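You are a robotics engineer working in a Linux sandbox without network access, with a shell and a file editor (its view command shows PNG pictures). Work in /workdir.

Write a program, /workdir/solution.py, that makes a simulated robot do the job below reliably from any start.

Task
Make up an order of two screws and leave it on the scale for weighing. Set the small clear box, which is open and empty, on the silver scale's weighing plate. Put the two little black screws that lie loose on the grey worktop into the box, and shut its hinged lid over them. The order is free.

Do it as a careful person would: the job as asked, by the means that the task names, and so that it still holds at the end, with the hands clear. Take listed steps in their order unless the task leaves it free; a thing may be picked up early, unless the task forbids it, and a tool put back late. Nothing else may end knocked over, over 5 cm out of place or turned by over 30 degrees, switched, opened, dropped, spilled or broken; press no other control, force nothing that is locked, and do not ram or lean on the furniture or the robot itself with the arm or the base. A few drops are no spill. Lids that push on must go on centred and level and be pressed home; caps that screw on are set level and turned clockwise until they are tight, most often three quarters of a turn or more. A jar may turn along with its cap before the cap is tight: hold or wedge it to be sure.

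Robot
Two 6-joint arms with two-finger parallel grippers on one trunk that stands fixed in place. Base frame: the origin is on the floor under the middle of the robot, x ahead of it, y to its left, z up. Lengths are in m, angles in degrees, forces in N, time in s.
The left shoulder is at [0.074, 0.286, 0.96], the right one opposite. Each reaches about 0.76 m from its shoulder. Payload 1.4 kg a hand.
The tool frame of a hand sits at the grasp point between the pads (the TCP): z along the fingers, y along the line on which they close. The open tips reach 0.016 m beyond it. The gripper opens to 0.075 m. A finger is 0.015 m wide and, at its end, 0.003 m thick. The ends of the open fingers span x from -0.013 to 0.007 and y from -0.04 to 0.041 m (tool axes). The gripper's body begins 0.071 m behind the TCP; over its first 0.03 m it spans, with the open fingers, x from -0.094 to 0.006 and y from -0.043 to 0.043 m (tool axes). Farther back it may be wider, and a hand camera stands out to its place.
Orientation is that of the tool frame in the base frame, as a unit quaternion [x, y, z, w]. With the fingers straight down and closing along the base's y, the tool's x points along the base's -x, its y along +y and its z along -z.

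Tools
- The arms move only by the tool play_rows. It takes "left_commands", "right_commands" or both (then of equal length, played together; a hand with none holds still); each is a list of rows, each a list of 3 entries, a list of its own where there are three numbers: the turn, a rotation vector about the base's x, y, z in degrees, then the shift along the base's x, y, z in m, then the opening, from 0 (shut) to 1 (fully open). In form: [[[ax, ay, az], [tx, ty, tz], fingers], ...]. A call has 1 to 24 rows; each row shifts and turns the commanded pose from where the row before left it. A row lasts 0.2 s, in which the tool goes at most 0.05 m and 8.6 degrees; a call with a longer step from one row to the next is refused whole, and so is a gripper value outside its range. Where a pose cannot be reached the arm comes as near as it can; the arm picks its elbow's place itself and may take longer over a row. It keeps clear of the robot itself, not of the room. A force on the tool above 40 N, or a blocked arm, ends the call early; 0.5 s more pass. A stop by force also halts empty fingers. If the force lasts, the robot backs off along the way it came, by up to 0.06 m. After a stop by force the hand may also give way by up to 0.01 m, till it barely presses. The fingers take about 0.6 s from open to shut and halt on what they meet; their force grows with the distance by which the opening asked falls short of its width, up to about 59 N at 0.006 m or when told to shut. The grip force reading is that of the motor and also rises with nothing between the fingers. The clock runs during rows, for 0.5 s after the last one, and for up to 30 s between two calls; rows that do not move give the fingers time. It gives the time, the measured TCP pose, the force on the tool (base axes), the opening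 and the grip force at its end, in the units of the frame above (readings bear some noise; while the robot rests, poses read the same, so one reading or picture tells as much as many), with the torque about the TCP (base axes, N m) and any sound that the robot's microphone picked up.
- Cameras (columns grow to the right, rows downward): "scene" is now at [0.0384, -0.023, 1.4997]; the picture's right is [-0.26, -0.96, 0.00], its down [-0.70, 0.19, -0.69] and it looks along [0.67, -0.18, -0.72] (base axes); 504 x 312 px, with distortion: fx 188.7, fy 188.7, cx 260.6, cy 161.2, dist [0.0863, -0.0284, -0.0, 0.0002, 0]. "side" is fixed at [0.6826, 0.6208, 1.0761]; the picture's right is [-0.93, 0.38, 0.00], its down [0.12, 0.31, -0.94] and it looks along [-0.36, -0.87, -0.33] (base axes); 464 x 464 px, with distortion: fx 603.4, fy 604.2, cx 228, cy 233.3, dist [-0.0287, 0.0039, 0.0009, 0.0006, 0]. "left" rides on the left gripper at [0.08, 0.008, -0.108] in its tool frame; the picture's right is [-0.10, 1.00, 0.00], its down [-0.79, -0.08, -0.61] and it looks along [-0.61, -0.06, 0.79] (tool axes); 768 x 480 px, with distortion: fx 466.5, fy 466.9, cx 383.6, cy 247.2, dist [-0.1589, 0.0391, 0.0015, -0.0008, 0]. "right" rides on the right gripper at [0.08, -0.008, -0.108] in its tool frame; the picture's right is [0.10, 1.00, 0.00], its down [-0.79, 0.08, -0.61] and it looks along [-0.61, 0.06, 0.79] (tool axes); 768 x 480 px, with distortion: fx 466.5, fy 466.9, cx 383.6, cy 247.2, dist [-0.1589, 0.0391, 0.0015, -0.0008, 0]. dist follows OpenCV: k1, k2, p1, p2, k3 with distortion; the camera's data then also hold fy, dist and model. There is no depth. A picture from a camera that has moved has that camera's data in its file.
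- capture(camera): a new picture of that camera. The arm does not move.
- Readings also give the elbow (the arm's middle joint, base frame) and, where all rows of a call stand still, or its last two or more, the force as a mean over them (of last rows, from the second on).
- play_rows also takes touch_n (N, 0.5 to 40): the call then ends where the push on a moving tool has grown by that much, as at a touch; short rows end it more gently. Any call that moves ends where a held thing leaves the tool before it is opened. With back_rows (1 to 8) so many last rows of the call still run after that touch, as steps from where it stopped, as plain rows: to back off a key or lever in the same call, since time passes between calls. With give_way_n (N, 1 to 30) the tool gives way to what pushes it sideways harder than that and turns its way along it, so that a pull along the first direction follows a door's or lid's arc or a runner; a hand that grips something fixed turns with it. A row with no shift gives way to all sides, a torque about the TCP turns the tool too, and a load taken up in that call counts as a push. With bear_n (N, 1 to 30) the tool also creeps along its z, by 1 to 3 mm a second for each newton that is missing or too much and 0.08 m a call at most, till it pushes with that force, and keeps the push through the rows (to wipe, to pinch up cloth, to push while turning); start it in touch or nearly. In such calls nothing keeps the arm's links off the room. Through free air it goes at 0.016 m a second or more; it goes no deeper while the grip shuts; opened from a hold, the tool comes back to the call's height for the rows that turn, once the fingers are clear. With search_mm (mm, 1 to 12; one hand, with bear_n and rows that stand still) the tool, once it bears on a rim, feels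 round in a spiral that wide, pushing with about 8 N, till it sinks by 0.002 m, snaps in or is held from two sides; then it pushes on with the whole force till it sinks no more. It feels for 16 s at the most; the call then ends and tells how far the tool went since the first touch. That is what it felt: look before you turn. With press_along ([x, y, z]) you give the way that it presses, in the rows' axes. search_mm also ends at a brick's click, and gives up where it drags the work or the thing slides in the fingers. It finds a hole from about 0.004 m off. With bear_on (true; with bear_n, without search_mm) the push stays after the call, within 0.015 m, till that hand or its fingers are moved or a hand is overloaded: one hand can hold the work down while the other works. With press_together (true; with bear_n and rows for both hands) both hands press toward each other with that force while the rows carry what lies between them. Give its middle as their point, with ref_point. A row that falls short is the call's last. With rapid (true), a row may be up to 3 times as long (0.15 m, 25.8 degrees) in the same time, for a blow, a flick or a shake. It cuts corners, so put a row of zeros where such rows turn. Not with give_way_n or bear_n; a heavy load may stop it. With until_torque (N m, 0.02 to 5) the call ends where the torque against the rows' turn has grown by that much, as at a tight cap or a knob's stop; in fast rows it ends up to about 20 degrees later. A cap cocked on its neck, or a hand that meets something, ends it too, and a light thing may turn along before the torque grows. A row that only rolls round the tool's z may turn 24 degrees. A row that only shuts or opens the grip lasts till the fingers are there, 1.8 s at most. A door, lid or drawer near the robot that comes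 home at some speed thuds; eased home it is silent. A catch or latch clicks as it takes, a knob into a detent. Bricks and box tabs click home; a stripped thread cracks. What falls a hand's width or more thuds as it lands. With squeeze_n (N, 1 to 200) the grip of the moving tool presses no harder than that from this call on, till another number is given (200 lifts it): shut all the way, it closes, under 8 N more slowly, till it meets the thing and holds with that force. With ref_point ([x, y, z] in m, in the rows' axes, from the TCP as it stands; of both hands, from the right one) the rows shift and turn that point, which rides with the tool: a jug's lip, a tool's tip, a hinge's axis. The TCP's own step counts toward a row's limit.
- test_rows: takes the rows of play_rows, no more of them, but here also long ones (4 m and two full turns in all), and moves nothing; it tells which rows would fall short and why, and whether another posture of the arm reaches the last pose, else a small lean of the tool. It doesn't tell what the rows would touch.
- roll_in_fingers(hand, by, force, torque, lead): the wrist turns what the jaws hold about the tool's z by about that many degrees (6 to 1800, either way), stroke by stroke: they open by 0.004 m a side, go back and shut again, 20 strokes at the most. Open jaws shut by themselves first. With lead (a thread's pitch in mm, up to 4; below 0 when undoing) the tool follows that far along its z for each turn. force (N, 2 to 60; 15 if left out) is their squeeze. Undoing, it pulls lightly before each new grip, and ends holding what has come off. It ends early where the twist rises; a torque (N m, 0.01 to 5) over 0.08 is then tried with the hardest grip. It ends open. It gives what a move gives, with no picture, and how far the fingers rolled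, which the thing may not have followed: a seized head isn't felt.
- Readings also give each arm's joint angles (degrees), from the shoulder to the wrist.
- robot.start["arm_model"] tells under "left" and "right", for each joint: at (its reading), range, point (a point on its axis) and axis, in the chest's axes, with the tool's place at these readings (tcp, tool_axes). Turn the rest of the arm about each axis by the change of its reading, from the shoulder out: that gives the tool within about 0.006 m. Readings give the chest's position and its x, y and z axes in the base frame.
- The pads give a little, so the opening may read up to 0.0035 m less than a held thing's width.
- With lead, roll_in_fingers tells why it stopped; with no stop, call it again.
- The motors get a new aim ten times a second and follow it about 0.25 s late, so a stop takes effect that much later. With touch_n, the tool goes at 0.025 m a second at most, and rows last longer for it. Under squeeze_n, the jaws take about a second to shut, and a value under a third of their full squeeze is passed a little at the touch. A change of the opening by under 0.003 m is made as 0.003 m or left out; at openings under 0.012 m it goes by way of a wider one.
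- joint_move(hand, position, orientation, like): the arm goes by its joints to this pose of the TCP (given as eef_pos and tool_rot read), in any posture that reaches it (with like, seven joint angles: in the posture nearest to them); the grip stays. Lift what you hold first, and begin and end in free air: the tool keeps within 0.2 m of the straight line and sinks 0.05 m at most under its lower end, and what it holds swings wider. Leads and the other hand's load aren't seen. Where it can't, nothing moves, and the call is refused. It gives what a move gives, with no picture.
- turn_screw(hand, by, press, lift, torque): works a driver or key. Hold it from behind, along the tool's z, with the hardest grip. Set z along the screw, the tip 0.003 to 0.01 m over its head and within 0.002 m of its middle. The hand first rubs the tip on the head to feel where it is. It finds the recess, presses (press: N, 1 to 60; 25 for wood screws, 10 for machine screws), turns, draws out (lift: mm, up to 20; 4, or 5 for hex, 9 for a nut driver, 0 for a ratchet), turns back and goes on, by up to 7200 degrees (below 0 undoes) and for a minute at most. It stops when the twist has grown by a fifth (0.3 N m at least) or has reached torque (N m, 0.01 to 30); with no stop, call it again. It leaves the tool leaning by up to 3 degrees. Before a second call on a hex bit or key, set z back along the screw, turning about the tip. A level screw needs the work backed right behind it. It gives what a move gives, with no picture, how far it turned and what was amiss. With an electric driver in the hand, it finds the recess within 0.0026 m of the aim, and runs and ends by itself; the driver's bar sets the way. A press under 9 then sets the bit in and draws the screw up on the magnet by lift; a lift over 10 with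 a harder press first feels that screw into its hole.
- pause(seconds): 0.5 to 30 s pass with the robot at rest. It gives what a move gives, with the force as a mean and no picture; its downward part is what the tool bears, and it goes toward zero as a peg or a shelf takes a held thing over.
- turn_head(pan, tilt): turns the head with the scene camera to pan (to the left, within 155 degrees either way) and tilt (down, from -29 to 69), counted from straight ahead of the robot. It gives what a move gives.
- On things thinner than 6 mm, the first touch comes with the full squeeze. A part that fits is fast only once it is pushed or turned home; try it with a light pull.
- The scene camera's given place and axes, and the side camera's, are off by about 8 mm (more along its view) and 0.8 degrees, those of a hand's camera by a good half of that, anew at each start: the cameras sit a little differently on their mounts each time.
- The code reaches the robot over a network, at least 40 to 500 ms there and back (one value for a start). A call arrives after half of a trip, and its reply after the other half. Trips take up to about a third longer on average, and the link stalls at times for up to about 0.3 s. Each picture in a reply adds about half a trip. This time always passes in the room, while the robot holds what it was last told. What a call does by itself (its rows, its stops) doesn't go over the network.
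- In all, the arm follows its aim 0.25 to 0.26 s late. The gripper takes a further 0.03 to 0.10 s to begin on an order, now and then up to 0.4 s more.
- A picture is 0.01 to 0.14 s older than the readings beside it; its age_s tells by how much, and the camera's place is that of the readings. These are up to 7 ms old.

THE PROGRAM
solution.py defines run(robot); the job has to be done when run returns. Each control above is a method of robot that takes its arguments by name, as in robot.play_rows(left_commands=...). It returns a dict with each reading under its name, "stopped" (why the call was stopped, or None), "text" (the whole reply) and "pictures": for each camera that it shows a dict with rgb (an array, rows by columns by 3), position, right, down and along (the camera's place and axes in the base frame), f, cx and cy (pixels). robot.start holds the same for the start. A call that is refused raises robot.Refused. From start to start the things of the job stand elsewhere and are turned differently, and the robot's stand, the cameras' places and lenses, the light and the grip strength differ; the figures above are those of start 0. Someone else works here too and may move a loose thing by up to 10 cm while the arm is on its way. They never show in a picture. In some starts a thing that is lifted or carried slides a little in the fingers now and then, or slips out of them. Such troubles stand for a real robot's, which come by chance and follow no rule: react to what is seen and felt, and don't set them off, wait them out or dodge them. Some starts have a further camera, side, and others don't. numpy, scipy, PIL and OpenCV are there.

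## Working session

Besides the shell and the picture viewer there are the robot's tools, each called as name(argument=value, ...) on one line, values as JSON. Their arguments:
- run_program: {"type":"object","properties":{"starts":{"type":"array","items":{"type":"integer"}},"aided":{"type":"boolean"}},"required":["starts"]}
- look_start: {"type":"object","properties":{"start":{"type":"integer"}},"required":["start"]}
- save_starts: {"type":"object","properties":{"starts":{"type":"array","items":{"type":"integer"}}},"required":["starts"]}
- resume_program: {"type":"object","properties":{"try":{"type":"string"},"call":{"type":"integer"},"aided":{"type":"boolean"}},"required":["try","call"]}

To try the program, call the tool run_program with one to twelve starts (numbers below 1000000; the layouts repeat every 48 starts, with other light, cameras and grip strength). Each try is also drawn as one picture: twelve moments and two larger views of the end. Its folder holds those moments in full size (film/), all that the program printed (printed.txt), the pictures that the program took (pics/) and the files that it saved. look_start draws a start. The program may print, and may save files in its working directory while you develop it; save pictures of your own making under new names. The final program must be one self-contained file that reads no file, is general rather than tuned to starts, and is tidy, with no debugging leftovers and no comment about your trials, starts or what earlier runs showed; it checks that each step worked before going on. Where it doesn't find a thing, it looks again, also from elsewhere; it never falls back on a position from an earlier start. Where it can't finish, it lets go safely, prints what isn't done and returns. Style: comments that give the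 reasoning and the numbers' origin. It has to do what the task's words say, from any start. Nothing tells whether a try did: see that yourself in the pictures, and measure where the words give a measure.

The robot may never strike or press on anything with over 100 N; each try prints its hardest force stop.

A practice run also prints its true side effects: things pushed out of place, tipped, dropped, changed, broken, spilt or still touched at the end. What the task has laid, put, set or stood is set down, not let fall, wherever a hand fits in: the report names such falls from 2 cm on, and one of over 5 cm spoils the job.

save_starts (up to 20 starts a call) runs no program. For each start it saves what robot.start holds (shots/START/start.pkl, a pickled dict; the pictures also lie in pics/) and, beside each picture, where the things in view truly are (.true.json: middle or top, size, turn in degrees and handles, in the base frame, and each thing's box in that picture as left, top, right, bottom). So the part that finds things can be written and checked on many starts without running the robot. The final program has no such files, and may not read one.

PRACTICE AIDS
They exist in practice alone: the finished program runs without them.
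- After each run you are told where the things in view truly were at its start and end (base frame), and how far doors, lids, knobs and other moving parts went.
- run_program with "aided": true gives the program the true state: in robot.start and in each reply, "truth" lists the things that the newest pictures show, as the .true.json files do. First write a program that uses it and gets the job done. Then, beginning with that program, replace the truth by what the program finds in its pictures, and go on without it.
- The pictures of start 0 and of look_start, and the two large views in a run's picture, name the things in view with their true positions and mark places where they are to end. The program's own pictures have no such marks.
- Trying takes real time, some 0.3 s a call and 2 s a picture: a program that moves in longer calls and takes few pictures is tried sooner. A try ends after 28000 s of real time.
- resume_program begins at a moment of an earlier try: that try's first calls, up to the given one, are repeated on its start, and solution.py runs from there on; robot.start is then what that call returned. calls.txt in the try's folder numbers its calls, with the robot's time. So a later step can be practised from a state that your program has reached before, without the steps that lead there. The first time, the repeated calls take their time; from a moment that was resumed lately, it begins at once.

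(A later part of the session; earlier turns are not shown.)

View /workdir/v/a.png

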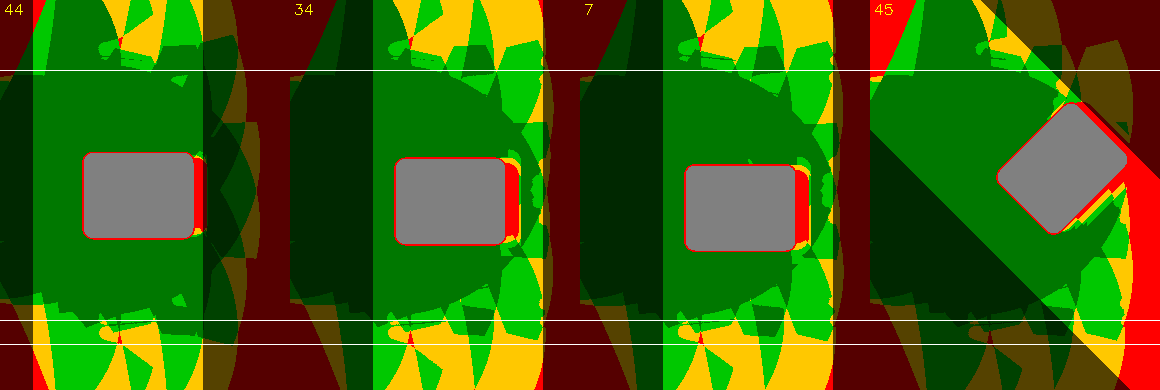

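run_program(starts=[34,44,30,33,38,46], aided=true)

```text
start 34: the program ran to its end; ended at 204 s after 113 calls; force stops 0; side effects: none; picture: runs/049_start34/film.png
truly, at the start (base frame, m): clear screw box middle [0.551, -0.144, 0.785], turned 35.0 degrees; kitchen scale pan top [0.578, 0.022, 0.798], turned -90.0 degrees; motor screw middle [0.426, -0.166, 0.783], turned 15.0 degrees; screw box top [0.551, -0.144, 0.784], turned 35.0 degrees; motor screw middle [0.625, 0.195, 0.783], turned 84.0 degrees; screw box lid middle [0.533, -0.118, 0.8], turned to 150.0 degrees (shut 0.0, open 150.0); kitchen scale tare button middle [0.474, -0.033, 0.799], slid to -0.0 (shut 0.0, open 0.002); kitchen scale middle [0.56, 0.022, 0.789], turned -90.0 degrees; top drawer middle [0.611, 0.06, 0.668], slid to 0.0 (shut 0.0, open 0.365)
truly, at the end (base frame, m): clear screw box middle [0.569, 0.042, 0.803], turned 31.0 degrees; kitchen scale pan top [0.578, 0.022, 0.798], turned -90.0 degrees; motor screw middle [0.555, 0.033, 0.804], turned -99.0 degrees; screw box top [0.569, 0.042, 0.802], turned 31.0 degrees; motor screw middle [0.581, 0.044, 0.805], turned 60.0 degrees; screw box lid middle [0.569, 0.042, 0.81], turned to -0.0 degrees (shut 0.0, open 150.0); kitchen scale tare button middle [0.474, -0.033, 0.799], slid to -0.0 (shut 0.0, open 0.002); bench brush middle [0.35, 0.64, 0.764], turned -80.0 degrees; kitchen scale middle [0.56, 0.022, 0.789], turned -90.0 degrees; cell tester middle [0.5, 0.62, 0.765], turned -99.0 degrees
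truly, parts that move: screw box lid turns from 0 (shut) to 150 (open) degrees: 150 at the start, 0 to 150 on the way, -0 at the end; kitchen scale tare button slides from 0 (shut) to 2 (open) mm: -0 at the start, -0 to -0 on the way, -0 at the end; top drawer slides from 0 (shut) to 365 (open) mm: 0 at the start, 0 to 0 on the way, 0 at the end; middle right parts cabinet drawer slides from 0 (shut) to 125 (open) mm: 0 at the start, 0 to 0 on the way, 0 at the end; top right parts cabinet drawer slides from 0 (shut) to 125 (open) mm: 0 at the start, 0 to 0 on the way, 0 at the end; bottom right parts cabinet drawer slides from 0 (shut) to 125 (open) mm: 0 at the start, 0 to 0 on the way, 0 at the end; middle third parts cabinet drawer slides from 0 (shut) to 125 (open) mm: 0 at the start, 0 to 0 on the way, 0 at the end; top third parts cabinet drawer slides from 0 (shut) to 125 (open) mm: 0 at the start, 0 to 0 on the way, 0 at the end
aim [40. 30.  8.] fell [[65.0, 17.0, 2.0]]
#45 sabotage

start 44: the program ran to its end; ended at 570 s after 256 calls; force stops 0; side effects: none; picture: runs/049_start44/film.png
truly, at the start (base frame, m): clear screw box middle [0.42, -0.14, 0.785], turned 140.0 degrees; kitchen scale pan top [0.534, 0.01, 0.798], turned -90.0 degrees; motor screw middle [0.339, -0.236, 0.783], turned 168.0 degrees; screw box top [0.42, -0.14, 0.784], turned 140.0 degrees; motor screw middle [0.503, 0.212, 0.783], turned -134.0 degrees; screw box lid middle [0.399, -0.165, 0.8], turned to 150.0 degrees (shut 0.0, open 150.0); kitchen scale tare button middle [0.43, -0.045, 0.799], slid to -0.0 (shut 0.0, open 0.002); kitchen scale middle [0.516, 0.01, 0.789], turned -90.0 degrees; top drawer middle [0.511, 0.01, 0.668], slid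 to 0.0 (shut 0.0, open 0.365); top right parts cabinet drawer middle [0.715, -0.136, 1.015], slid to 0.0 (shut 0.0, open 0.125); middle right parts cabinet drawer middle [0.715, -0.136, 0.917], slid to 0.0 (shut 0.0, open 0.125); motor screw middle [0.688, 0.155, 0.892], turned -70.0 degrees; top second parts cabinet drawer middle [0.715, 0.058, 1.015], slid to 0.0 (shut 0.0, open 0.125)
truly, at the end (base frame, m): clear screw box middle [0.55, 0.031, 0.803], turned -146.0 degrees; kitchen scale pan top [0.534, 0.01, 0.798], turned -90.0 degrees; motor screw middle [0.557, 0.044, 0.805], turned 132.0 degrees; screw box top [0.55, 0.031, 0.802], turned -146.0 degrees; motor screw middle [0.545, 0.016, 0.804], turned -162.0 degrees; screw box lid middle [0.55, 0.032, 0.81], turned to -0.0 degrees (shut 0.0, open 150.0); kitchen scale tare button middle [0.43, -0.045, 0.799], slid to -0.0 (shut 0.0, open 0.002); bench brush middle [0.25, 0.59, 0.764], turned -80.0 degrees; cell tester middle [0.4, 0.57, 0.765], turned -99.0 degrees; steel parts dish middle [0.545, 0.45, 0.767], turned -90.0 degrees; aa battery middle [0.494, 0.55, 0.757], turned -70.0 degrees; kitchen scale middle [0.516, 0.01, 0.789], turned -90.0 degrees; aa battery middle [0.551, 0.551, 0.757], turned 38.0 degrees; aa battery middle [0.523, 0.588, 0.757], turned 8.0 degrees; battery pack middle [0.395, 0.67, 0.764], turned 13.0 degrees; aa battery middle [0.5, 0.616, 0.757], turned -18.0 degrees
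truly, parts that move: screw box lid turns from 0 (shut) to 150 (open) degrees: 150 at the start, 0 to 150 on the way, -0 at the end; kitchen scale tare button slides from 0 (shut) to 2 (open) mm: -0 at the start, -0 to -0 on the way, -0 at the end; top drawer slides from 0 (shut) to 365 (open) mm: 0 at the start, 0 to 0 on the way, 0 at the end; top right parts cabinet drawer slides from 0 (shut) to 125 (open) mm: 0 at the start, 0 to 0 on the way, 0 at the end; middle right parts cabinet drawer slides from 0 (shut) to 125 (open) mm: 0 at the start, 0 to 0 on the way, 0 at the end; top second parts cabinet drawer slides from 0 (shut) to 125 (open) mm: 0 at the start, 0 to 0 on the way, 0 at the end; bottom right parts cabinet drawer slides from 0 (shut) to 125 (open) mm: 0 at the start, 0 to 0 on the way, 0 at the end; top third parts cabinet drawer slides from 0 (shut) to 125 (open) mm: 0 at the start, 0 to 0 on the way, 0 at the end
aim [ 0. 60.  8.] fell [[5.0, 78.0, 3.0]]
#42 sabotage
#67 the screw isn't where it was
#84 the box isn't where it was
#114 the box isn't where it was
#232 stopped in row 3 (right hand): the held thing left the tool; the comma

start 30: the program ran to its end; ended at 141 s after 82 calls; force stops 0; side effects: none; picture: runs/049_start30/film.png
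truly, at the start (base frame, m): clear screw box middle [0.53, -0.071, 0.785], turned -141.0 degrees; kitchen scale pan top [0.498, 0.06, 0.798], turned -90.0 degrees; motor screw middle [0.461, -0.18, 0.783], turned 49.0 degrees; screw box top [0.53, -0.071, 0.784], turned -141.0 degrees; motor screw middle [0.526, 0.291, 0.783], turned -47.0 degrees; screw box lid middle [0.55, -0.096, 0.8], turned to 150.0 degrees (shut 0.0, open 150.0); kitchen scale tare button middle [0.394, 0.005, 0.799], slid to -0.0 (shut 0.0, open 0.002); kitchen scale middle [0.48, 0.06, 0.789], turned -90.0 degrees
truly, at the end (base frame, m): clear screw box middle [0.509, 0.05, 0.803], turned -134.0 degrees; kitchen scale pan top [0.498, 0.06, 0.798], turned -90.0 degrees; motor screw middle [0.521, 0.068, 0.805], turned -157.0 degrees; screw box top [0.509, 0.05, 0.802], turned -134.0 degrees; motor screw middle [0.503, 0.042, 0.805], turned -122.0 degrees; screw box lid middle [0.509, 0.05, 0.81], turned to -0.0 degrees (shut 0.0, open 150.0); kitchen scale middle [0.48, 0.06, 0.789], turned -90.0 degrees; kitchen scale tare button middle [0.394, 0.005, 0.799], slid to -0.0 (shut 0.0, open 0.002); bench brush middle [0.3, 0.64, 0.764], turned -80.0 degrees; cell tester middle [0.45, 0.62, 0.765], turned -99.0 degrees; steel parts dish middle [0.595, 0.5, 0.767], turned -90.0 degrees
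truly, parts that move: screw box lid turns from 0 (shut) to 150 (open) degrees: 150 at the start, 0 to 150 on the way, -0 at the end; kitchen scale tare button slides from 0 (shut) to 2 (open) mm: -0 at the start, -0 to -0 on the way, -0 at the end; top right parts cabinet drawer slides from 0 (shut) to 125 (open) mm: 0 at the start, 0 to 0 on the way, 0 at the end; middle right parts cabinet drawer slides from 0 (shut) to 125 (open) mm: 0 at the start, 0 to 0 on the way, 0 at the end; bottom right parts cabinet drawer slides from 0 (shut) to 125 (open) mm: 0 at the start, 0 to 0 on the way, 0 at the end; top drawer slides from 0 (shut) to 365 (open) mm: 0 at the start, 0 to 0 on the way, 0 at the end; middle third parts cabinet drawer slides from 0 (shut) to 125 (open) mm: 0 at the start, 0 to 0 on the way, 0 at the end; top third parts cabinet drawer slides from 0 (shut) to 125 (open) mm: 0 at the start, 0 to 0 on the way, 0 at the end
#31 the screw isn't where it was
#43 stopped in row 13 (right hand): the held thing left the tool; the comm

start 33: the program ran to its end; ended at 241 s after 125 calls; force stops 0; side effects: none; picture: runs/049_start33/film.png
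truly, at the start (base frame, m): clear screw box middle [0.444, -0.102, 0.785], turned -116.0 degrees; kitchen scale pan top [0.528, 0.036, 0.798], turned -90.0 degrees; motor screw middle [0.46, -0.179, 0.783], turned -2.0 degrees; screw box top [0.444, -0.102, 0.784], turned -116.0 degrees; motor screw middle [0.544, 0.176, 0.783], turned 8.0 degrees; screw box lid middle [0.473, -0.116, 0.8], turned to 150.0 degrees (shut 0.0, open 150.0); kitchen scale tare button middle [0.424, -0.019, 0.799], slid to -0.0 (shut 0.0, open 0.002); kitchen scale middle [0.51, 0.036, 0.789], turned -90.0 degrees; top drawer middle [0.561, -0.04, 0.668], slid to 0.0 (shut 0.0, open 0.365)
truly, at the end (base frame, m): clear screw box middle [0.551, 0.019, 0.803], turned -149.0 degrees; kitchen scale pan top [0.528, 0.036, 0.798], turned -90.0 degrees; motor screw middle [0.564, 0.024, 0.804], turned -132.0 degrees; screw box top [0.551, 0.019, 0.802], turned -149.0 degrees; motor screw middle [0.54, 0.011, 0.805], turned 42.0 degrees; screw box lid middle [0.551, 0.02, 0.81], turned to -0.0 degrees (shut 0.0, open 150.0); bench brush middle [0.3, 0.54, 0.764], turned -80.0 degrees; cell tester middle [0.45, 0.52, 0.765], turned -99.0 degrees; kitchen scale tare button middle [0.424, -0.019, 0.799], slid to -0.0 (shut 0.0, open 0.002); steel parts dish middle [0.595, 0.4, 0.767], turned -90.0 degrees; kitchen scale middle [0.51, 0.036, 0.789], turned -90.0 degrees; aa battery middle [0.544, 0.5, 0.757], turned -70.0 degrees; battery pack middle [0.445, 0.62, 0.764], turned 13.0 degrees; aa battery middle [0.573, 0.538, 0.757], turned 8.0 degrees; aa battery middle [0.55, 0.566, 0.757], turned -18.0 degrees; battery tin middle [0.1, 0.62, 0.775], turned -90.0 degrees
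truly, parts that move: screw box lid turns from 0 (shut) to 150 (open) degrees: 150 at the start, 0 to 150 on the way, -0 at the end; kitchen scale tare button slides from 0 (shut) to 2 (open) mm: -0 at the start, -0 to -0 on the way, -0 at the end; top drawer slides from 0 (shut) to 365 (open) mm: 0 at the start, 0 to 0 on the way, 0 at the end; test button slides from 0 (shut) to 3 (open) mm: -0 at the start, -0 to -0 on the way, -0 at the end; middle right parts cabinet drawer slides from 0 (shut) to 125 (open) mm: 0 at the start, 0 to 0 on the way, 0 at the end; top right parts cabinet drawer slides from 0 (shut) to 125 (open) mm: 0 at the start, 0 to 0 on the way, 0 at the end; bottom right parts cabinet drawer slides from 0 (shut) to 125 (open) mm: 0 at the start, 0 to 0 on the way, 0 at the end; middle third parts cabinet drawer slides from 0 (shut) to 125 (open) mm: 0 at the start, 0 to 0 on the way, 0 at the end
aim [-10. -26.   8.] fell [[-18.0, -26.0, 3.0], [-110.0, -86.0, -15.0]]
#46 sabotage
#121 stopped in row 4 (right hand): the held thing left the tool; the comma

start 38: the program ran to its end; ended at 206 s after 120 calls; force stops 0; side effects: none; picture: runs/049_start38/film.png
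truly, at the start (base frame, m): clear screw box middle [0.501, -0.245, 0.785], turned 169.0 degrees; kitchen scale pan top [0.478, -0.085, 0.798], turned -90.0 degrees; motor screw middle [0.422, -0.255, 0.783], turned 2.0 degrees; screw box top [0.501, -0.245, 0.784], turned 169.0 degrees; motor screw middle [0.47, 0.167, 0.783], turned 137.0 degrees; screw box lid middle [0.495, -0.277, 0.8], turned to 150.0 degrees (shut 0.0, open 150.0); kitchen scale tare button middle [0.374, -0.14, 0.799], slid to -0.0 (shut 0.0, open 0.002); kitchen scale middle [0.46, -0.085, 0.789], turned -90.0 degrees; top drawer middle [0.511, -0.04, 0.668], slid to 0.0 (shut 0.0, open 0.365); top second parts cabinet drawer middle [0.715, 0.009, 1.015], slid to 0.0 (shut 0.0, open 0.125); middle second parts cabinet drawer middle [0.715, 0.009, 0.917], slid to 0.0 (shut 0.0, open 0.125); top left parts cabinet drawer middle [0.715, 0.106, 1.015], slid to 0.0 (shut 0.0, open 0.125)
truly, at the end (base frame, m): clear screw box middle [0.492, -0.064, 0.803], turned -58.0 degrees; kitchen scale pan top [0.478, -0.085, 0.798], turned -90.0 degrees; motor screw middle [0.483, -0.056, 0.804], turned -56.0 degrees; screw box top [0.492, -0.064, 0.802], turned -58.0 degrees; motor screw middle [0.496, -0.075, 0.805], turned 141.0 degrees; screw box lid middle [0.491, -0.065, 0.81], turned to 0.0 degrees (shut 0.0, open 150.0); kitchen scale tare button middle [0.374, -0.14, 0.799], slid to -0.0 (shut 0.0, open 0.002); bench brush middle [0.25, 0.54, 0.764], turned -80.0 degrees; cell tester middle [0.4, 0.52, 0.765], turned -99.0 degrees; kitchen scale middle [0.46, -0.085, 0.789], turned -90.0 degrees; steel parts dish middle [0.545, 0.4, 0.767], turned -90.0 degrees; battery pack middle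 [0.395, 0.62, 0.764], turned 13.0 degrees; top right parts cabinet drawer middle [0.715, -0.185, 1.015], slid to 0.0 (shut 0.0, open 0.125); middle right parts cabinet drawer middle [0.715, -0.185, 0.917], slid to 0.0 (shut 0.0, open 0.125); motor screw middle [0.688, 0.105, 0.892], turned -70.0 degrees
truly, parts that move: screw box lid turns from 0 (shut) to 150 (open) degrees: 150 at the start, 0 to 150 on the way, 0 at the end; kitchen scale tare button slides from 0 (shut) to 2 (open) mm: -0 at the start, -0 to -0 on the way, -0 at the end; top drawer slides from 0 (shut) to 365 (open) mm: 0 at the start, 0 to 0 on the way, 0 at the end; top second parts cabinet drawer slides from 0 (shut) to 125 (open) mm: 0 at the start, 0 to 0 on the way, 0 at the end; middle second parts cabinet drawer slides from 0 (shut) to 125 (open) mm: 0 at the start, 0 to 0 on the way, 0 at the end; top left parts cabinet drawer slides from 0 (shut) to 125 (open) mm: 0 at the start, 0 to 0 on the way, 0 at the end; top right parts cabinet drawer slides from 0 (shut) to 125 (open) mm: 0 at the start, 0 to 0 on the way, 0 at the end; middle right parts cabinet drawer slides from 0 (shut) to 125 (open) mm: 0 at the start, 0 to 0 on the way, 0 at the end
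#17 the box isn't where it was
aim [40. 30.  8.] fell [[43.0, 11.0, 3.0]]
#46 sabotage

start 46: the program ran to its end; ended at 219 s after 126 calls; force stops 0; side effects: none; picture: runs/049_start46/film.png
truly, at the start (base frame, m): clear screw box middle [0.531, -0.065, 0.785], turned 36.0 degrees; kitchen scale pan top [0.578, 0.091, 0.798], turned -90.0 degrees; motor screw middle [0.444, -0.057, 0.783], turned -134.0 degrees; screw box top [0.531, -0.065, 0.784], turned 36.0 degrees; motor screw middle [0.474, 0.207, 0.783], turned 34.0 degrees; screw box lid middle [0.512, -0.039, 0.8], turned to 150.0 degrees (shut 0.0, open 150.0); kitchen scale tare button middle [0.474, 0.036, 0.799], slid to -0.0 (shut 0.0, open 0.002); kitchen scale middle [0.56, 0.091, 0.789], turned -90.0 degrees; top drawer middle [0.611, 0.01, 0.668], slid to 0.0 (shut 0.0, open 0.365)
truly, at the end (base frame, m): clear screw box middle [0.568, 0.068, 0.803], turned -1.0 degrees; kitchen scale pan top [0.578, 0.091, 0.798], turned -90.0 degrees; motor screw middle [0.577, 0.06, 0.805], turned -89.0 degrees; screw box top [0.568, 0.068, 0.802], turned -1.0 degrees; motor screw middle [0.557, 0.062, 0.805], turned -126.0 degrees; screw box lid middle [0.568, 0.067, 0.81], turned to -0.0 degrees (shut 0.0, open 150.0); bench brush middle [0.35, 0.59, 0.764], turned -80.0 degrees; kitchen scale tare button middle [0.474, 0.036, 0.799], slid to -0.0 (shut 0.0, open 0.002); kitchen scale middle [0.56, 0.091, 0.789], turned -90.0 degrees; cell tester middle [0.5, 0.57, 0.765], turned -99.0 degrees; steel parts dish middle [0.645, 0.45, 0.767], turned -90.0 degrees; battery tin middle [0.15, 0.67, 0.775], turned -90.0 degrees
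truly, parts that move: screw box lid turns from 0 (shut) to 150 (open) degrees: 150 at the start, 0 to 150 on the way, -0 at the end; kitchen scale tare button slides from 0 (shut) to 2 (open) mm: -0 at the start, -0 to -0 on the way, -0 at the end; top drawer slides from 0 (shut) to 365 (open) mm: 0 at the start, 0 to 0 on the way, 0 at the end; middle right parts cabinet drawer slides from 0 (shut) to 125 (open) mm: 0 at the start, 0 to 0 on the way, 0 at the end; top right parts cabinet drawer slides from 0 (shut) to 125 (open) mm: 0 at the start, 0 to 0 on the way, 0 at the end; bottom right parts cabinet drawer slides from 0 (shut) to 125 (open) mm: 0 at the start, 0 to 0 on the way, 0 at the end; middle third parts cabinet drawer slides from 0 (shut) to 125 (open) mm: 0 at the start, 0 to 0 on the way, 0 at the end; top third parts cabinet drawer slides from 0 (shut) to 125 (open) mm: 0 at the start, 0 to 0 on the way, 0 at the end
aim [ 0. 60.  8.] fell [[13.0, 63.0, 2.0]]
#47 sabotage
```

```bash
cd /workdir && ls && cat build.py && wc -l src/* && ls runs | tail -20
```

```text
build.py
dev.py
exp
lagv.py
mkviews.py
mont.py
n.sh
nb.sh
nn.sh
old
pics
pv.py
runs
shots
solution.py
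src
src_v1
start0
summ.py
t1.py
t10.py
t11.py
t12.py
t13.py
t14.py
t15.py
t16.py
t17.py
t18.py
t19.py
t2.py
t20.py
t21.py
t22.py
t23.py
t24.py
t25.py
t26.py
t27.py
t28.py
t29.py
t3.py
t30.py
t31.py
t4.py
t5.py
t6.py
t7.py
t8.py
t9.py
v
import sys,glob
# build.py [final] | [exp file] [resume_try call]
a=sys.argv[1:]
parts=[open(f).read() for f in sorted(glob.glob('/workdir/src/[a-y]_*.py'))]
if a and a[0]=='final':
    open('/workdir/solution.py','w').write(''.join(parts)); sys.exit()
exp=open(a.pop(0)).read() if a and a[0].endswith('.py') else 'main = run\n'
res=(a[0],int(a[1])) if a else None
open('/workdir/solution.py','w').write(''.join(parts)+'\n\n'+exp+f'\nRESUME={res!r}\n'+open('/workdir/src/z_tap.py').read())
  161 src/a_base.py
  251 src/b_map.py
  322 src/c_find.py
  246 src/d_arm.py
  180 src/e_plan.py
  484 src/f_job.py
   59 src/z_tap.py
 1703 total
045_start74
046_start74
047_start28
047_start32
047_start35
047_start36
047_start37
047_start40
048_start29
048_start34
048_start35
048_start36
048_start44
048_start47
049_start30
049_start33
049_start34
049_start38
049_start44
049_start46
```

```bash
cd /workdir && cat src/f_job.py
```

```text
# Left hand's fingertips, heading, lean and gap; the right hand's are mirrored.
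SURVEY = [((0.33, 0.20, 0.96), 0, -5, 0.075), ((0.42, 0.22, 0.92), 0, 15, 0.03), ((0.40, 0.12, 0.93), -15, 0, 0.01)]
LOOKOUTS = [np.array([x, y, TOP]) for x, wide in ((0.32, 0.2), (0.4, 0.28), (0.53, 0.22), (0.66, 0.26))
            for y in (-wide, -0.08, 0.08, wide)]
SURE_SCALE = 0.3
SURE_BOX = 0.45
SAME_BOX = 0.35
SURE_SCREW = 0.87
SCREWS = 2
SCREW_LENGTH, SCREW_HEAD = 0.011, 0.0053
FLOOR = 0.003
MOST_STEPS = 30
LID_ANGLES = range(0, 151, 10)


class Hold(NamedTuple):
    """Where the thing in the hand was taken, and its width between the fingers."""
    grip: Pose
    width: float


def feasible(plan, what, trouble=Stuck):
    if plan.cost >= TOO_COSTLY:
        raise trouble(f"{what} is out of reach")
    return plan


class Job:
    def __init__(self, robot):
        self.robot, self.room = robot, Room()
        self.arms = [Arm(robot, name, self.room) for name in ("right", "left")]
        self.map = WorktopMap([arm.calibration for arm in self.arms])
        self.expected_box = np.array([0.53, -0.15, TOP])
        self.expected_screw = np.array([0.45, -0.2, TOP])
        self.held = None
        self.loose, self.inside, self.decoys = [], [], []
        self.surveys = self.lifted = self.released = self.misses = self.folds = 0
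        self.filled = self.shut = False

    def work(self):
        for _ in range(MOST_STEPS):
            try:
                if self.room.scale is None:
                    self.survey()
                elif self.room.box is None:
                    self.seek_box()
                elif not self.box_on_plate() or self.lid_out_of_reach():
                    self.set_box_on_plate(feasible(plan_stand(self.arms, self.room.scale, self.room.box), "the box").goal)
                elif not self.filled:
                    self.fill_box()
                elif not self.shut:
                    self.shut_lid()
                else:
                    return
            except Setback as setback:
                note('SETBACK', setback, truth=True)
                self.withdraw()
        raise Stuck("too many steps went wrong")

    def box_on_plate(self):
        room = self.room
        return bool(room.scale and room.box and room.box.point[2] == PLATE and on_pan(room.scale, room.box, 0))

    def lid_out_of_reach(self):
        return not self.shut and plan_fold(self.arms, self.room.box).cost > 2 * SECOND_CARRY

    def left_to_do(self):
        steps = {"set the box on the scale": self.box_on_plate(), "put both screws in": self.filled,
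                 "shut the lid": self.shut}
        return [step for step, done in steps.items() if not done]

    # Moving and looking

    def park(self, arm):
        if norm(arm.pose.tip - arm.parking.tip) > 0.01:
            arm.travel(arm.parking._replace(gap=arm.pose.gap), 0.04)

    def bring(self, arm, pose):
        """Take one hand to a pose, with the other out of its way, and look from there."""
        if arm is not self.arm:
            self.park(self.arm)
        self.arm = arm
        arm.travel(pose, 0.035)
        return self.look()

    def look(self, touching=False):
        arm = self.arm
        view = View(arm.picture(), arm.calibration, arm.gap(), touching)
        self.map.add(view)
        arm.offset = np.zeros(3)
        if view.matches >= 40:
            arm.offset = view.place + view.axes @ arm.calibration.tip_seen - arm.measured().tip
        note('look', arm.name[0], view.matches, arm.offset * 1000, truth=True)
        if scale_is_missing(view, self.room.scale):
            self.room.scale = None
            raise Setback("the scale isn't where it was")
        self.room.cabinet = self.room.cabinet or find_cabinet(self.map.views, self.room.scale)
        return view

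    def withdraw(self):
        """Put back whatever the hand holds, and lift it clear."""
        arm = self.arm
        for _ in range(3):
            try:
                if self.held and arm.holds(self.held.width):
                    if self.room.box is None:
                        arm.rise(PLATE + 0.045)
                    arm.travel(self.held.grip.backed(0.045), 0.02)
                    arm.follow([self.held.grip.raised(0.012)], 0.01)
                    arm.follow([self.held.grip.raised(-0.002)], 0.006, push=True)
                self.let_go()
                return
            except Setback:
                continue

    def let_go(self):
        """Open just enough to free a screw or the box's wall (wider, the fingers would jam in the box), and rise."""
        arm = self.arm
        if arm.pose.gap < 0.01:
            arm.grip(max(arm.gap() + (0.005 if arm.gap() < 0.02 else 0.009), 0.012), squeeze_n=200)
        self.held, arm.load = None, np.zeros((0, 3))
        arm.rise(PLATE + 0.04)

    def lookouts(self, spots):
        """Pictures of these spots in turn, each from both arms where they can see it."""
        for spot in spots:
            for arm in sorted(self.arms, key=lambda arm: norm(arm.shoulder - spot)):
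                heading = arm.bearing(spot)
                poses = (Pose(spot - back * ahead(heading), heading, lean, gap=0.012).backed(0.13)
                         for back, lean in ((0.03, 0), (0.03, 15), (0.03, 30), (0.06, 35), (0.10, 35)))
                pose = next((pose for pose in poses if arm.strain(pose) < 1), None)
                if pose and spot[1] * arm.side > -0.15:
                    yield self.bring(arm, pose)

    def search_from(self, point):
        return self.lookouts([point] + sorted(LOOKOUTS, key=lambda spot: norm(spot - point)))

    # Finding the things

    def survey(self):
        views, room = [], self.room
        elsewhere = np.array([-0.02, -0.03, 0.02]) * (self.surveys % 3)
        self.surveys += 1
        self.park(self.arms[1])
        if room.cabinet:
            self.park(self.arms[0])
        for arm in self.arms:
            self.arm, shots = arm, []
            for tip, heading, lean, gap in SURVEY:
                arm.follow([Pose((tip + elsewhere) * [1, arm.side, 1], heading * arm.side, lean, gap=gap)], 0.045)
                shots.append((arm.picture(), arm.calibration, arm.gap()))
            quality = measure_fingertips([View(*shot) for shot in shots])
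            note('tips', round(quality, 2))
            views += [View(*shot) for shot in shots]
            self.park(arm)
        self.map.begin(views)
        scale = find_scale(views)
        if scale.score < SURE_SCALE:
            raise Setback("the scale wasn't seen")
        room.scale, room.cabinet, room.box, self.loose = scale, find_cabinet(views, scale), None, []
        self.spot_box(views[:3], WORK_LOW, WORK_HIGH)
        if room.box:
            self.expected_box = room.box.point
        for view in views:
            self.spot_loose_screws(view)
        note([v.matches for v in views], 'scale', room.scale, 'cab', room.cabinet, 'box', room.box, 'scr', *self.loose)

    def spot_box(self, views, low, high):
        """Look for the box between two corners of the floor plan: on the worktop, or else on the scale."""
        room = self.room
        for level in (TOP, PLATE):
            for box in find_box(views, low, high, level, room.lid):
                note('spot_box', box)
                on_level = (scale_distance(room.scale, box.point) < 0) == (level == PLATE)
                doubted = any(norm(box.point - decoy) < 0.02 for decoy in self.decoys)
                if on_level and room.before_cabinet(box.point[None])[0] > 0 and box.score >= SURE_BOX + 0.1 * doubted:
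                    room.box = box
                    return

    def seek_box(self):
        for view in self.search_from(self.expected_box):
            # Seen from farther than this, the room's own edges can pass for the box.
            middle = view.place[:2] + 0.1 * ahead(self.arm.pose.heading)[:2]
            self.spot_box([view], np.maximum(middle - 0.16, WORK_LOW), np.minimum(middle + 0.16, WORK_HIGH))
            if self.room.box:
                return
        raise Stuck("the box wasn't found")

    def check_box(self, view, reach=0.015, lids=None):
        """Measure the box anew from close by, and note the screws that show in it."""
        room = self.room
        box, lid = refind_box([view], room.box, reach, lids or (room.lid,))
        note('box', box, lid)
        if box.score < SAME_BOX:
            self.decoys.append(room.box.point)
            room.box = None
            raise Setback("the box isn't where it was")
        room.box, room.lid, self.expected_box = box, lid, box.point
        self.count_screws(view)
        return box

    def count_screws(self, view):
        """Walls and glare may hide a screw but never add one, so the largest count stands."""
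        box = self.room.box
        if self.lifted:
            seen = spot_screws(view, box.point[2] + FLOOR, lambda points: (np.abs(box.to_local(points)[:, :2]) < BOX_HALF).all(1))
            note('inside', *seen)
            if len(seen) >= len(self.inside):
                self.inside = [box.to_local(screw.point) for screw in seen[:self.lifted]]

    def spot_loose_screws(self, view):
        """Note the sure screws on the worktop and the scale; give these and the faint ones too."""
        room = self.room
        speckled = cv2.blur(view.worktop.astype(np.float32), (50, 50))

        def beside_box(points):
            return room.box is None or block_distance(room.box.to_local(points)[:, :2], 0, BOX_HALF) > 0.001

        def on_worktop(points):
            cells = (points[:, :2] - GRID_POINTS[0, 0, :2]) / GRID
            return ((sample(speckled, cells) > 0.2) & (room.before_cabinet(points) > 0) & beside_box(points)
                    & ~hidden_by_scale(view, room.scale, points, 0.0))

        def on_scale(points):
            panel = block_distance(room.scale.to_local(points)[:, :2], [-0.086, -0.017], [0.0125, 0.048])
            return (scale_distance(room.scale, points) < -0.002) & (panel > 0.002) & beside_box(points)

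        seen = spot_screws(view, TOP, on_worktop) + (spot_screws(view, PLATE, on_scale) if self.lifted else [])
        for screw in seen:
            same = [s for s in self.loose if norm(s.point - screw.point) < 0.015]
            if screw.score >= max([SURE_SCREW] + [s.score for s in same]):
                self.loose = [s for s in self.loose if s not in same] + [screw]
        return seen

    def spot_again(self, view, screw):
        return next((seen for seen in self.spot_loose_screws(view) if norm(seen.point - screw.point) < 0.025), None)

    # The box

    def set_box_on_plate(self, stand):
        room = self.room
        plan = plan_carry(plan_grips(self.arms, room.box), room.box, stand)
        arm = plan.arm
        note('stand', stand, 'carry', plan)
        box = self.check_box(self.bring(arm, plan.pose.backed(0.035)))
        _, _, grip, width = feasible(plan_carry(plan_grips([arm], box), box, stand), "the box", Setback)
        arm.settle(grip.backed(0.015), 0.002)
        before, box = box, self.check_box(self.look(), 0.006)
        grip = carried(grip, before, box)
        arm.settle(grip, 0.002)
        note(arm, 'down', grip)
        arm.grip(0.0, squeeze_n=200 if width == WALL else 15)
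        note(arm, 'shut', grip)
        if not arm.holds(width):
            raise Setback("the box isn't gripped as meant")
        grip = grip._replace(tip=np.r_[grip.tip[:2], arm.measured().tip[2]], gap=0.0)
        self.held = Hold(grip, width)
        corners = np.r_[rectangle(BOX_HALF, 0), [lid_point(room.lid, LID_WIDTH, s * BOX_HALF[0]) for s in (-1, 1)]]
        room.box, arm.load = None, (box.to_world(corners) - grip.tip) @ grip.tool
        down = carried(grip, box, stand)
        try:
            arm.rise(grip.tip[2] + PLATE + 0.012 - box.point[2])
            arm.travel(down.raised(0.015), 0.025)
            self.look()
            note(arm, 'over pan', down)
            arm.follow([down.raised(-0.004)], 0.006, push=True)
            note(arm, 'down', down)
        finally:
            self.expected_box = np.r_[arm.measured().tip[:2], TOP]
        room.box = stand
        self.let_go()
        self.check_box(self.step_back(), 0.02)

    def step_back(self):
        """Look at what lies under the lifted fingertips; the camera sees it best from a little farther back."""
        pose = self.arm.pose
        return self.bring(self.arm, pose.shifted(-0.0008 * pose.lean * ahead(pose.heading)))

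    # The screws

    def fill_box(self):
        if len(self.inside) < SCREWS and (self.released >= SCREWS or not self.loose):
            self.seek_screws()
        if len(self.inside) < SCREWS and self.loose:
            self.fetch_screw(min(self.loose, key=lambda s: norm(s.point - self.arm.shoulder) - 5 * s.score))
        elif max(len(self.inside), self.released) >= SCREWS:
            self.filled = True
        else:
            raise Stuck("a screw wasn't found")

    def seek_screws(self):
        """Look into the box along its length, then over the whole worktop, till a missing screw shows."""
        if self.lifted >= SCREWS:
            plan = feasible(plan_fold(self.arms, self.room.box), "the box")
            self.check_box(self.bring(plan.arm, plan.pose.backed(0.045)))
        views, faint = self.search_from(self.expected_screw), []
        while len(self.inside) < SCREWS and not self.loose and (view := next(views, None)):
            faint += self.spot_loose_screws(view)
            self.count_screws(view)
        # A screw on the worktop's very edge only shows faintly; but unlike a thing beyond the edge, it shows at the
        # same place from different sides.
        if not self.loose and self.released < SCREWS:
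            note('faint', *faint)
            for screw in sorted(faint, key=lambda screw: -screw.score):
                doubted = any(norm(screw.point - decoy) < 0.015 for decoy in self.decoys)
                if not doubted and sum(norm(screw.point - other.point) < 0.004 for other in faint) > 1:
                    self.loose.append(screw)
                    self.decoys.append(screw.point)

    def refind_screw(self, view, screw):
        """Measure a screw anew. A glint can spoil its shape; if its place is still dark, the old measure stands."""
        seen = self.spot_again(view, screw)
        note('seen', seen)
        self.forget(screw)
        if seen:
            self.forget(seen)
            self.loose.append(seen)
        elif not dark_at(view, screw.point + SCREW_AXIS * UP):
            raise Setback("the screw isn't where it was")
        return seen or screw

    def missed(self, screw, why):
        """Count a miss. After two, a faint find may be no screw at all, and has to show anew."""
        self.misses += 1
        if screw.score < SURE_SCREW and self.misses >= 2:
            self.forget(screw)
        return Setback(why)

    def forget(self, screw):
        self.loose = [other for other in self.loose if norm(other.point - screw.point) > 0.015]

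    def land(self, grip):
        """Set the open fingertips down about a screw. Landings scatter by 1.2 mm, so hop till one is good."""
        arm, drift = self.arm, np.zeros(3)
        for _ in range(6):
            aim = grip.shifted(-drift)
            arm.follow([aim.raised(0.006), aim.raised(-0.002)], 0.003, push=True)
            note('hop', (arm.measured().tip - grip.tip) @ turn([0, 0, grip.heading]) * 1000)
            if on_target(arm.measured(), grip):
                return
            drift += 0.5 * (arm.measured().tip - grip.tip) * [1, 1, 0]

    def fetch_screw(self, screw):
        box = self.room.box
        arms = [arm for arm in self.arms if plan_reach([arm], box.to_world([0, 0, 0.006]), 0.016).arm]
        plan, unhindered = plan_screw(arms, screw, self.misses, box), plan_screw(arms, screw, self.misses)
        note('screw', screw, plan, unhindered, 'local', box.to_local(screw.point) * 1000)
        stand = plan.cost > unhindered.cost + 3 and plan_stand(self.arms, self.room.scale, box, unhindered).goal
        if stand:
            self.set_box_on_plate(stand)
        else:
            self.pick_screw(screw, feasible(plan, "a screw"))
            self.drop_screw()

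    def pick_screw(self, screw, plan):
        arm, self.expected_screw = plan.arm, screw.point
        screw = self.refind_screw(self.bring(arm, plan.pose.backed(0.035)), screw)
        if screw.upright:
            self.push_over(screw, plan.pose)
        _, _, grip, endwise = again = plan_screw([arm], screw, self.misses, self.room.box, plan.pose.heading)
        if again.cost > plan.cost + 2 or norm(turn_of(grip.tool @ plan.pose.tool.T)) > 25:
            raise self.missed(screw, "the screw lies otherwise than it seemed")
        arm.follow([grip.backed(0.008).raised(0.004)], 0.008)
        for _ in range(3):
            self.land(grip)
            # Between the fingers the screw lies in shadow; if it doesn't show there, the earlier measure stands.
            screw = self.spot_again(self.look(touching=True), screw) or screw
            grip = screw_grip(screw, grip.heading, grip.lean, endwise)
            note('miss', (arm.measured().tip - grip.tip) @ turn([0, 0, grip.heading]) * 1000)
            if on_target(arm.measured(), grip):
                break
        if (grip.tip - arm.measured().tip) @ ahead(grip.heading) > 0.002:
            raise self.missed(screw, "the fingers fall short of the screw, and would push it away")
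        width = SCREW_LENGTH if endwise else SCREW_HEAD
        if endwise:
            self.pinch_gently()
        else:
            arm.grip(0.0042, squeeze_n=200)
        note(arm, 'shut', grip)
        if not arm.holds(width):
            raise self.missed(screw, "the screw isn't gripped as meant")
        self.forget(screw)
        self.lifted, self.misses = self.lifted + 1, 0
        self.held = Hold(grip._replace(gap=arm.pose.gap), width)

    def push_over(self, screw, near):
        """Lay a standing screw down, or it might stand in the box too, under the lid: push it 8 mm over its foot."""
        arm = self.arm
        beside = near._replace(tip=screw.point + 0.008 * UP - 0.001 * ahead(near.heading))
        arm.settle(beside, 0.002)
        inward = np.sign(beside.tool[:, 1] @ (self.room.scale.point - screw.point)) * beside.tool[:, 1]
        arm.follow([beside.shifted((beside.gap / 2 + 0.005) * inward)], 0.01, push=True)
        self.expected_screw = screw.point
        self.forget(screw)
        raise Setback("the screw stood on its head")

    def pinch_gently(self):
        arm = self.arm
        for opening in (arm.pose.gap, 0.0165, 0.018):
            if opening != arm.pose.gap:
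                arm.grip(opening, squeeze_n=200)
            arm.grip(0.0075, squeeze_n=4)
            if arm.gap() > SCREW_LENGTH + 0.0003:
                arm.grip(0.0075, squeeze_n=9)
            note(arm, 'pinch')
            if not 12 < arm.squeeze() < 30:
                return

    def check_hold(self):
        if not self.arm.holds(self.held.width):
            raise Setback("the screw has left the fingers")

    def drop_screw(self):
        arm, room = self.arm, self.room
        along = max((0.012, -0.012), key=lambda x: min([abs(x - other[0]) for other in self.inside] + [1])) if self.inside else (0.012, -0.012)[self.released % 2]
        try:
            arm.rise(PLATE + (0.04 if self.held.grip.tip[2] >= PLATE else 0.006))
            self.check_hold()
            drop = feasible(plan_reach([arm], room.box.to_world([along, 0, 0.006]), arm.pose.gap), "the box").pose
            drop = drop.shifted(-0.005 * ahead(drop.heading))
            arm.travel(drop.raised(0.02), 0.025)
            box = self.check_box(self.look())
            drop = drop._replace(tip=box.to_world([along, 0, 0.006]) - 0.005 * ahead(drop.heading))
            arm.settle(drop.raised(0.014))
            arm.follow([drop], 0.005)
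            note(arm, 'in', drop)
        finally:
            self.expected_screw = np.r_[arm.measured().tip[:2], TOP]
        self.check_hold()
        self.released += 1
        self.let_go()
        self.check_box(self.step_back())

    # The lid

    def shut_lid(self):
        room = self.room
        plan = feasible(plan_fold(self.arms, room.box), "the lid")
        arm = plan.arm
        note('fold', plan)
        box = self.check_box(self.bring(arm, plan.pose.backed(0.045)), lids=LID_ANGLES if self.folds else None)
        if not self.lid_is_home():
            self.fold_lid(feasible(plan_fold([arm], box), "the lid", Setback).pose)
        self.shut = self.lid_is_home()

    def lid_is_home(self):
        return self.room.lid <= 10 and (self.room.clicked or self.folds > 1)

    def fold_lid(self, level):
        arm, room, box = self.arm, self.room, self.room.box
        self.folds, room.clicked = self.folds + 1, False
        arm.settle(level.raised(0.03), 0.002)
        arm.follow([level], 0.008, push=True)
        note(arm, 'down', level)
        arm.grip(0.06, squeeze_n=2)
        if room.lid > 110:
            arm.grip(0.04)
            note(arm, 'upright', level)
            room.box = box = slid(box)
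            arm.grip(0.06)
        for gap in (0.062, 0.052, 0.044, 0.036, 0.028, 0.022, 0.017):
            arm.follow([fold_pose(level, box, gap)], 0.005, push=True)
            note(arm, f'fold {gap}', arm.pose)
            if room.clicked:
                break
        arm.follow([fold_pose(level, box, gap + 0.012).shifted(0.003 * (UP - box.axes[:, 1]))], 0.005, squeeze_n=200)
        arm.rise(PLATE + 0.05)
        self.check_box(self.bring(arm, level.backed(0.045)), lids=LID_ANGLES)


def run(robot):
    job = Job(robot)
    try:
        job.work()
    except (Stuck, robot.Refused) as trouble:
        print(f"Stopped, as {trouble}. Not done: {'; '.join(job.left_to_do())}.")
        with suppress(robot.Refused):
            job.withdraw()
    for arm in job.arms:
        with suppress(Setback, robot.Refused):
            job.park(arm)
```

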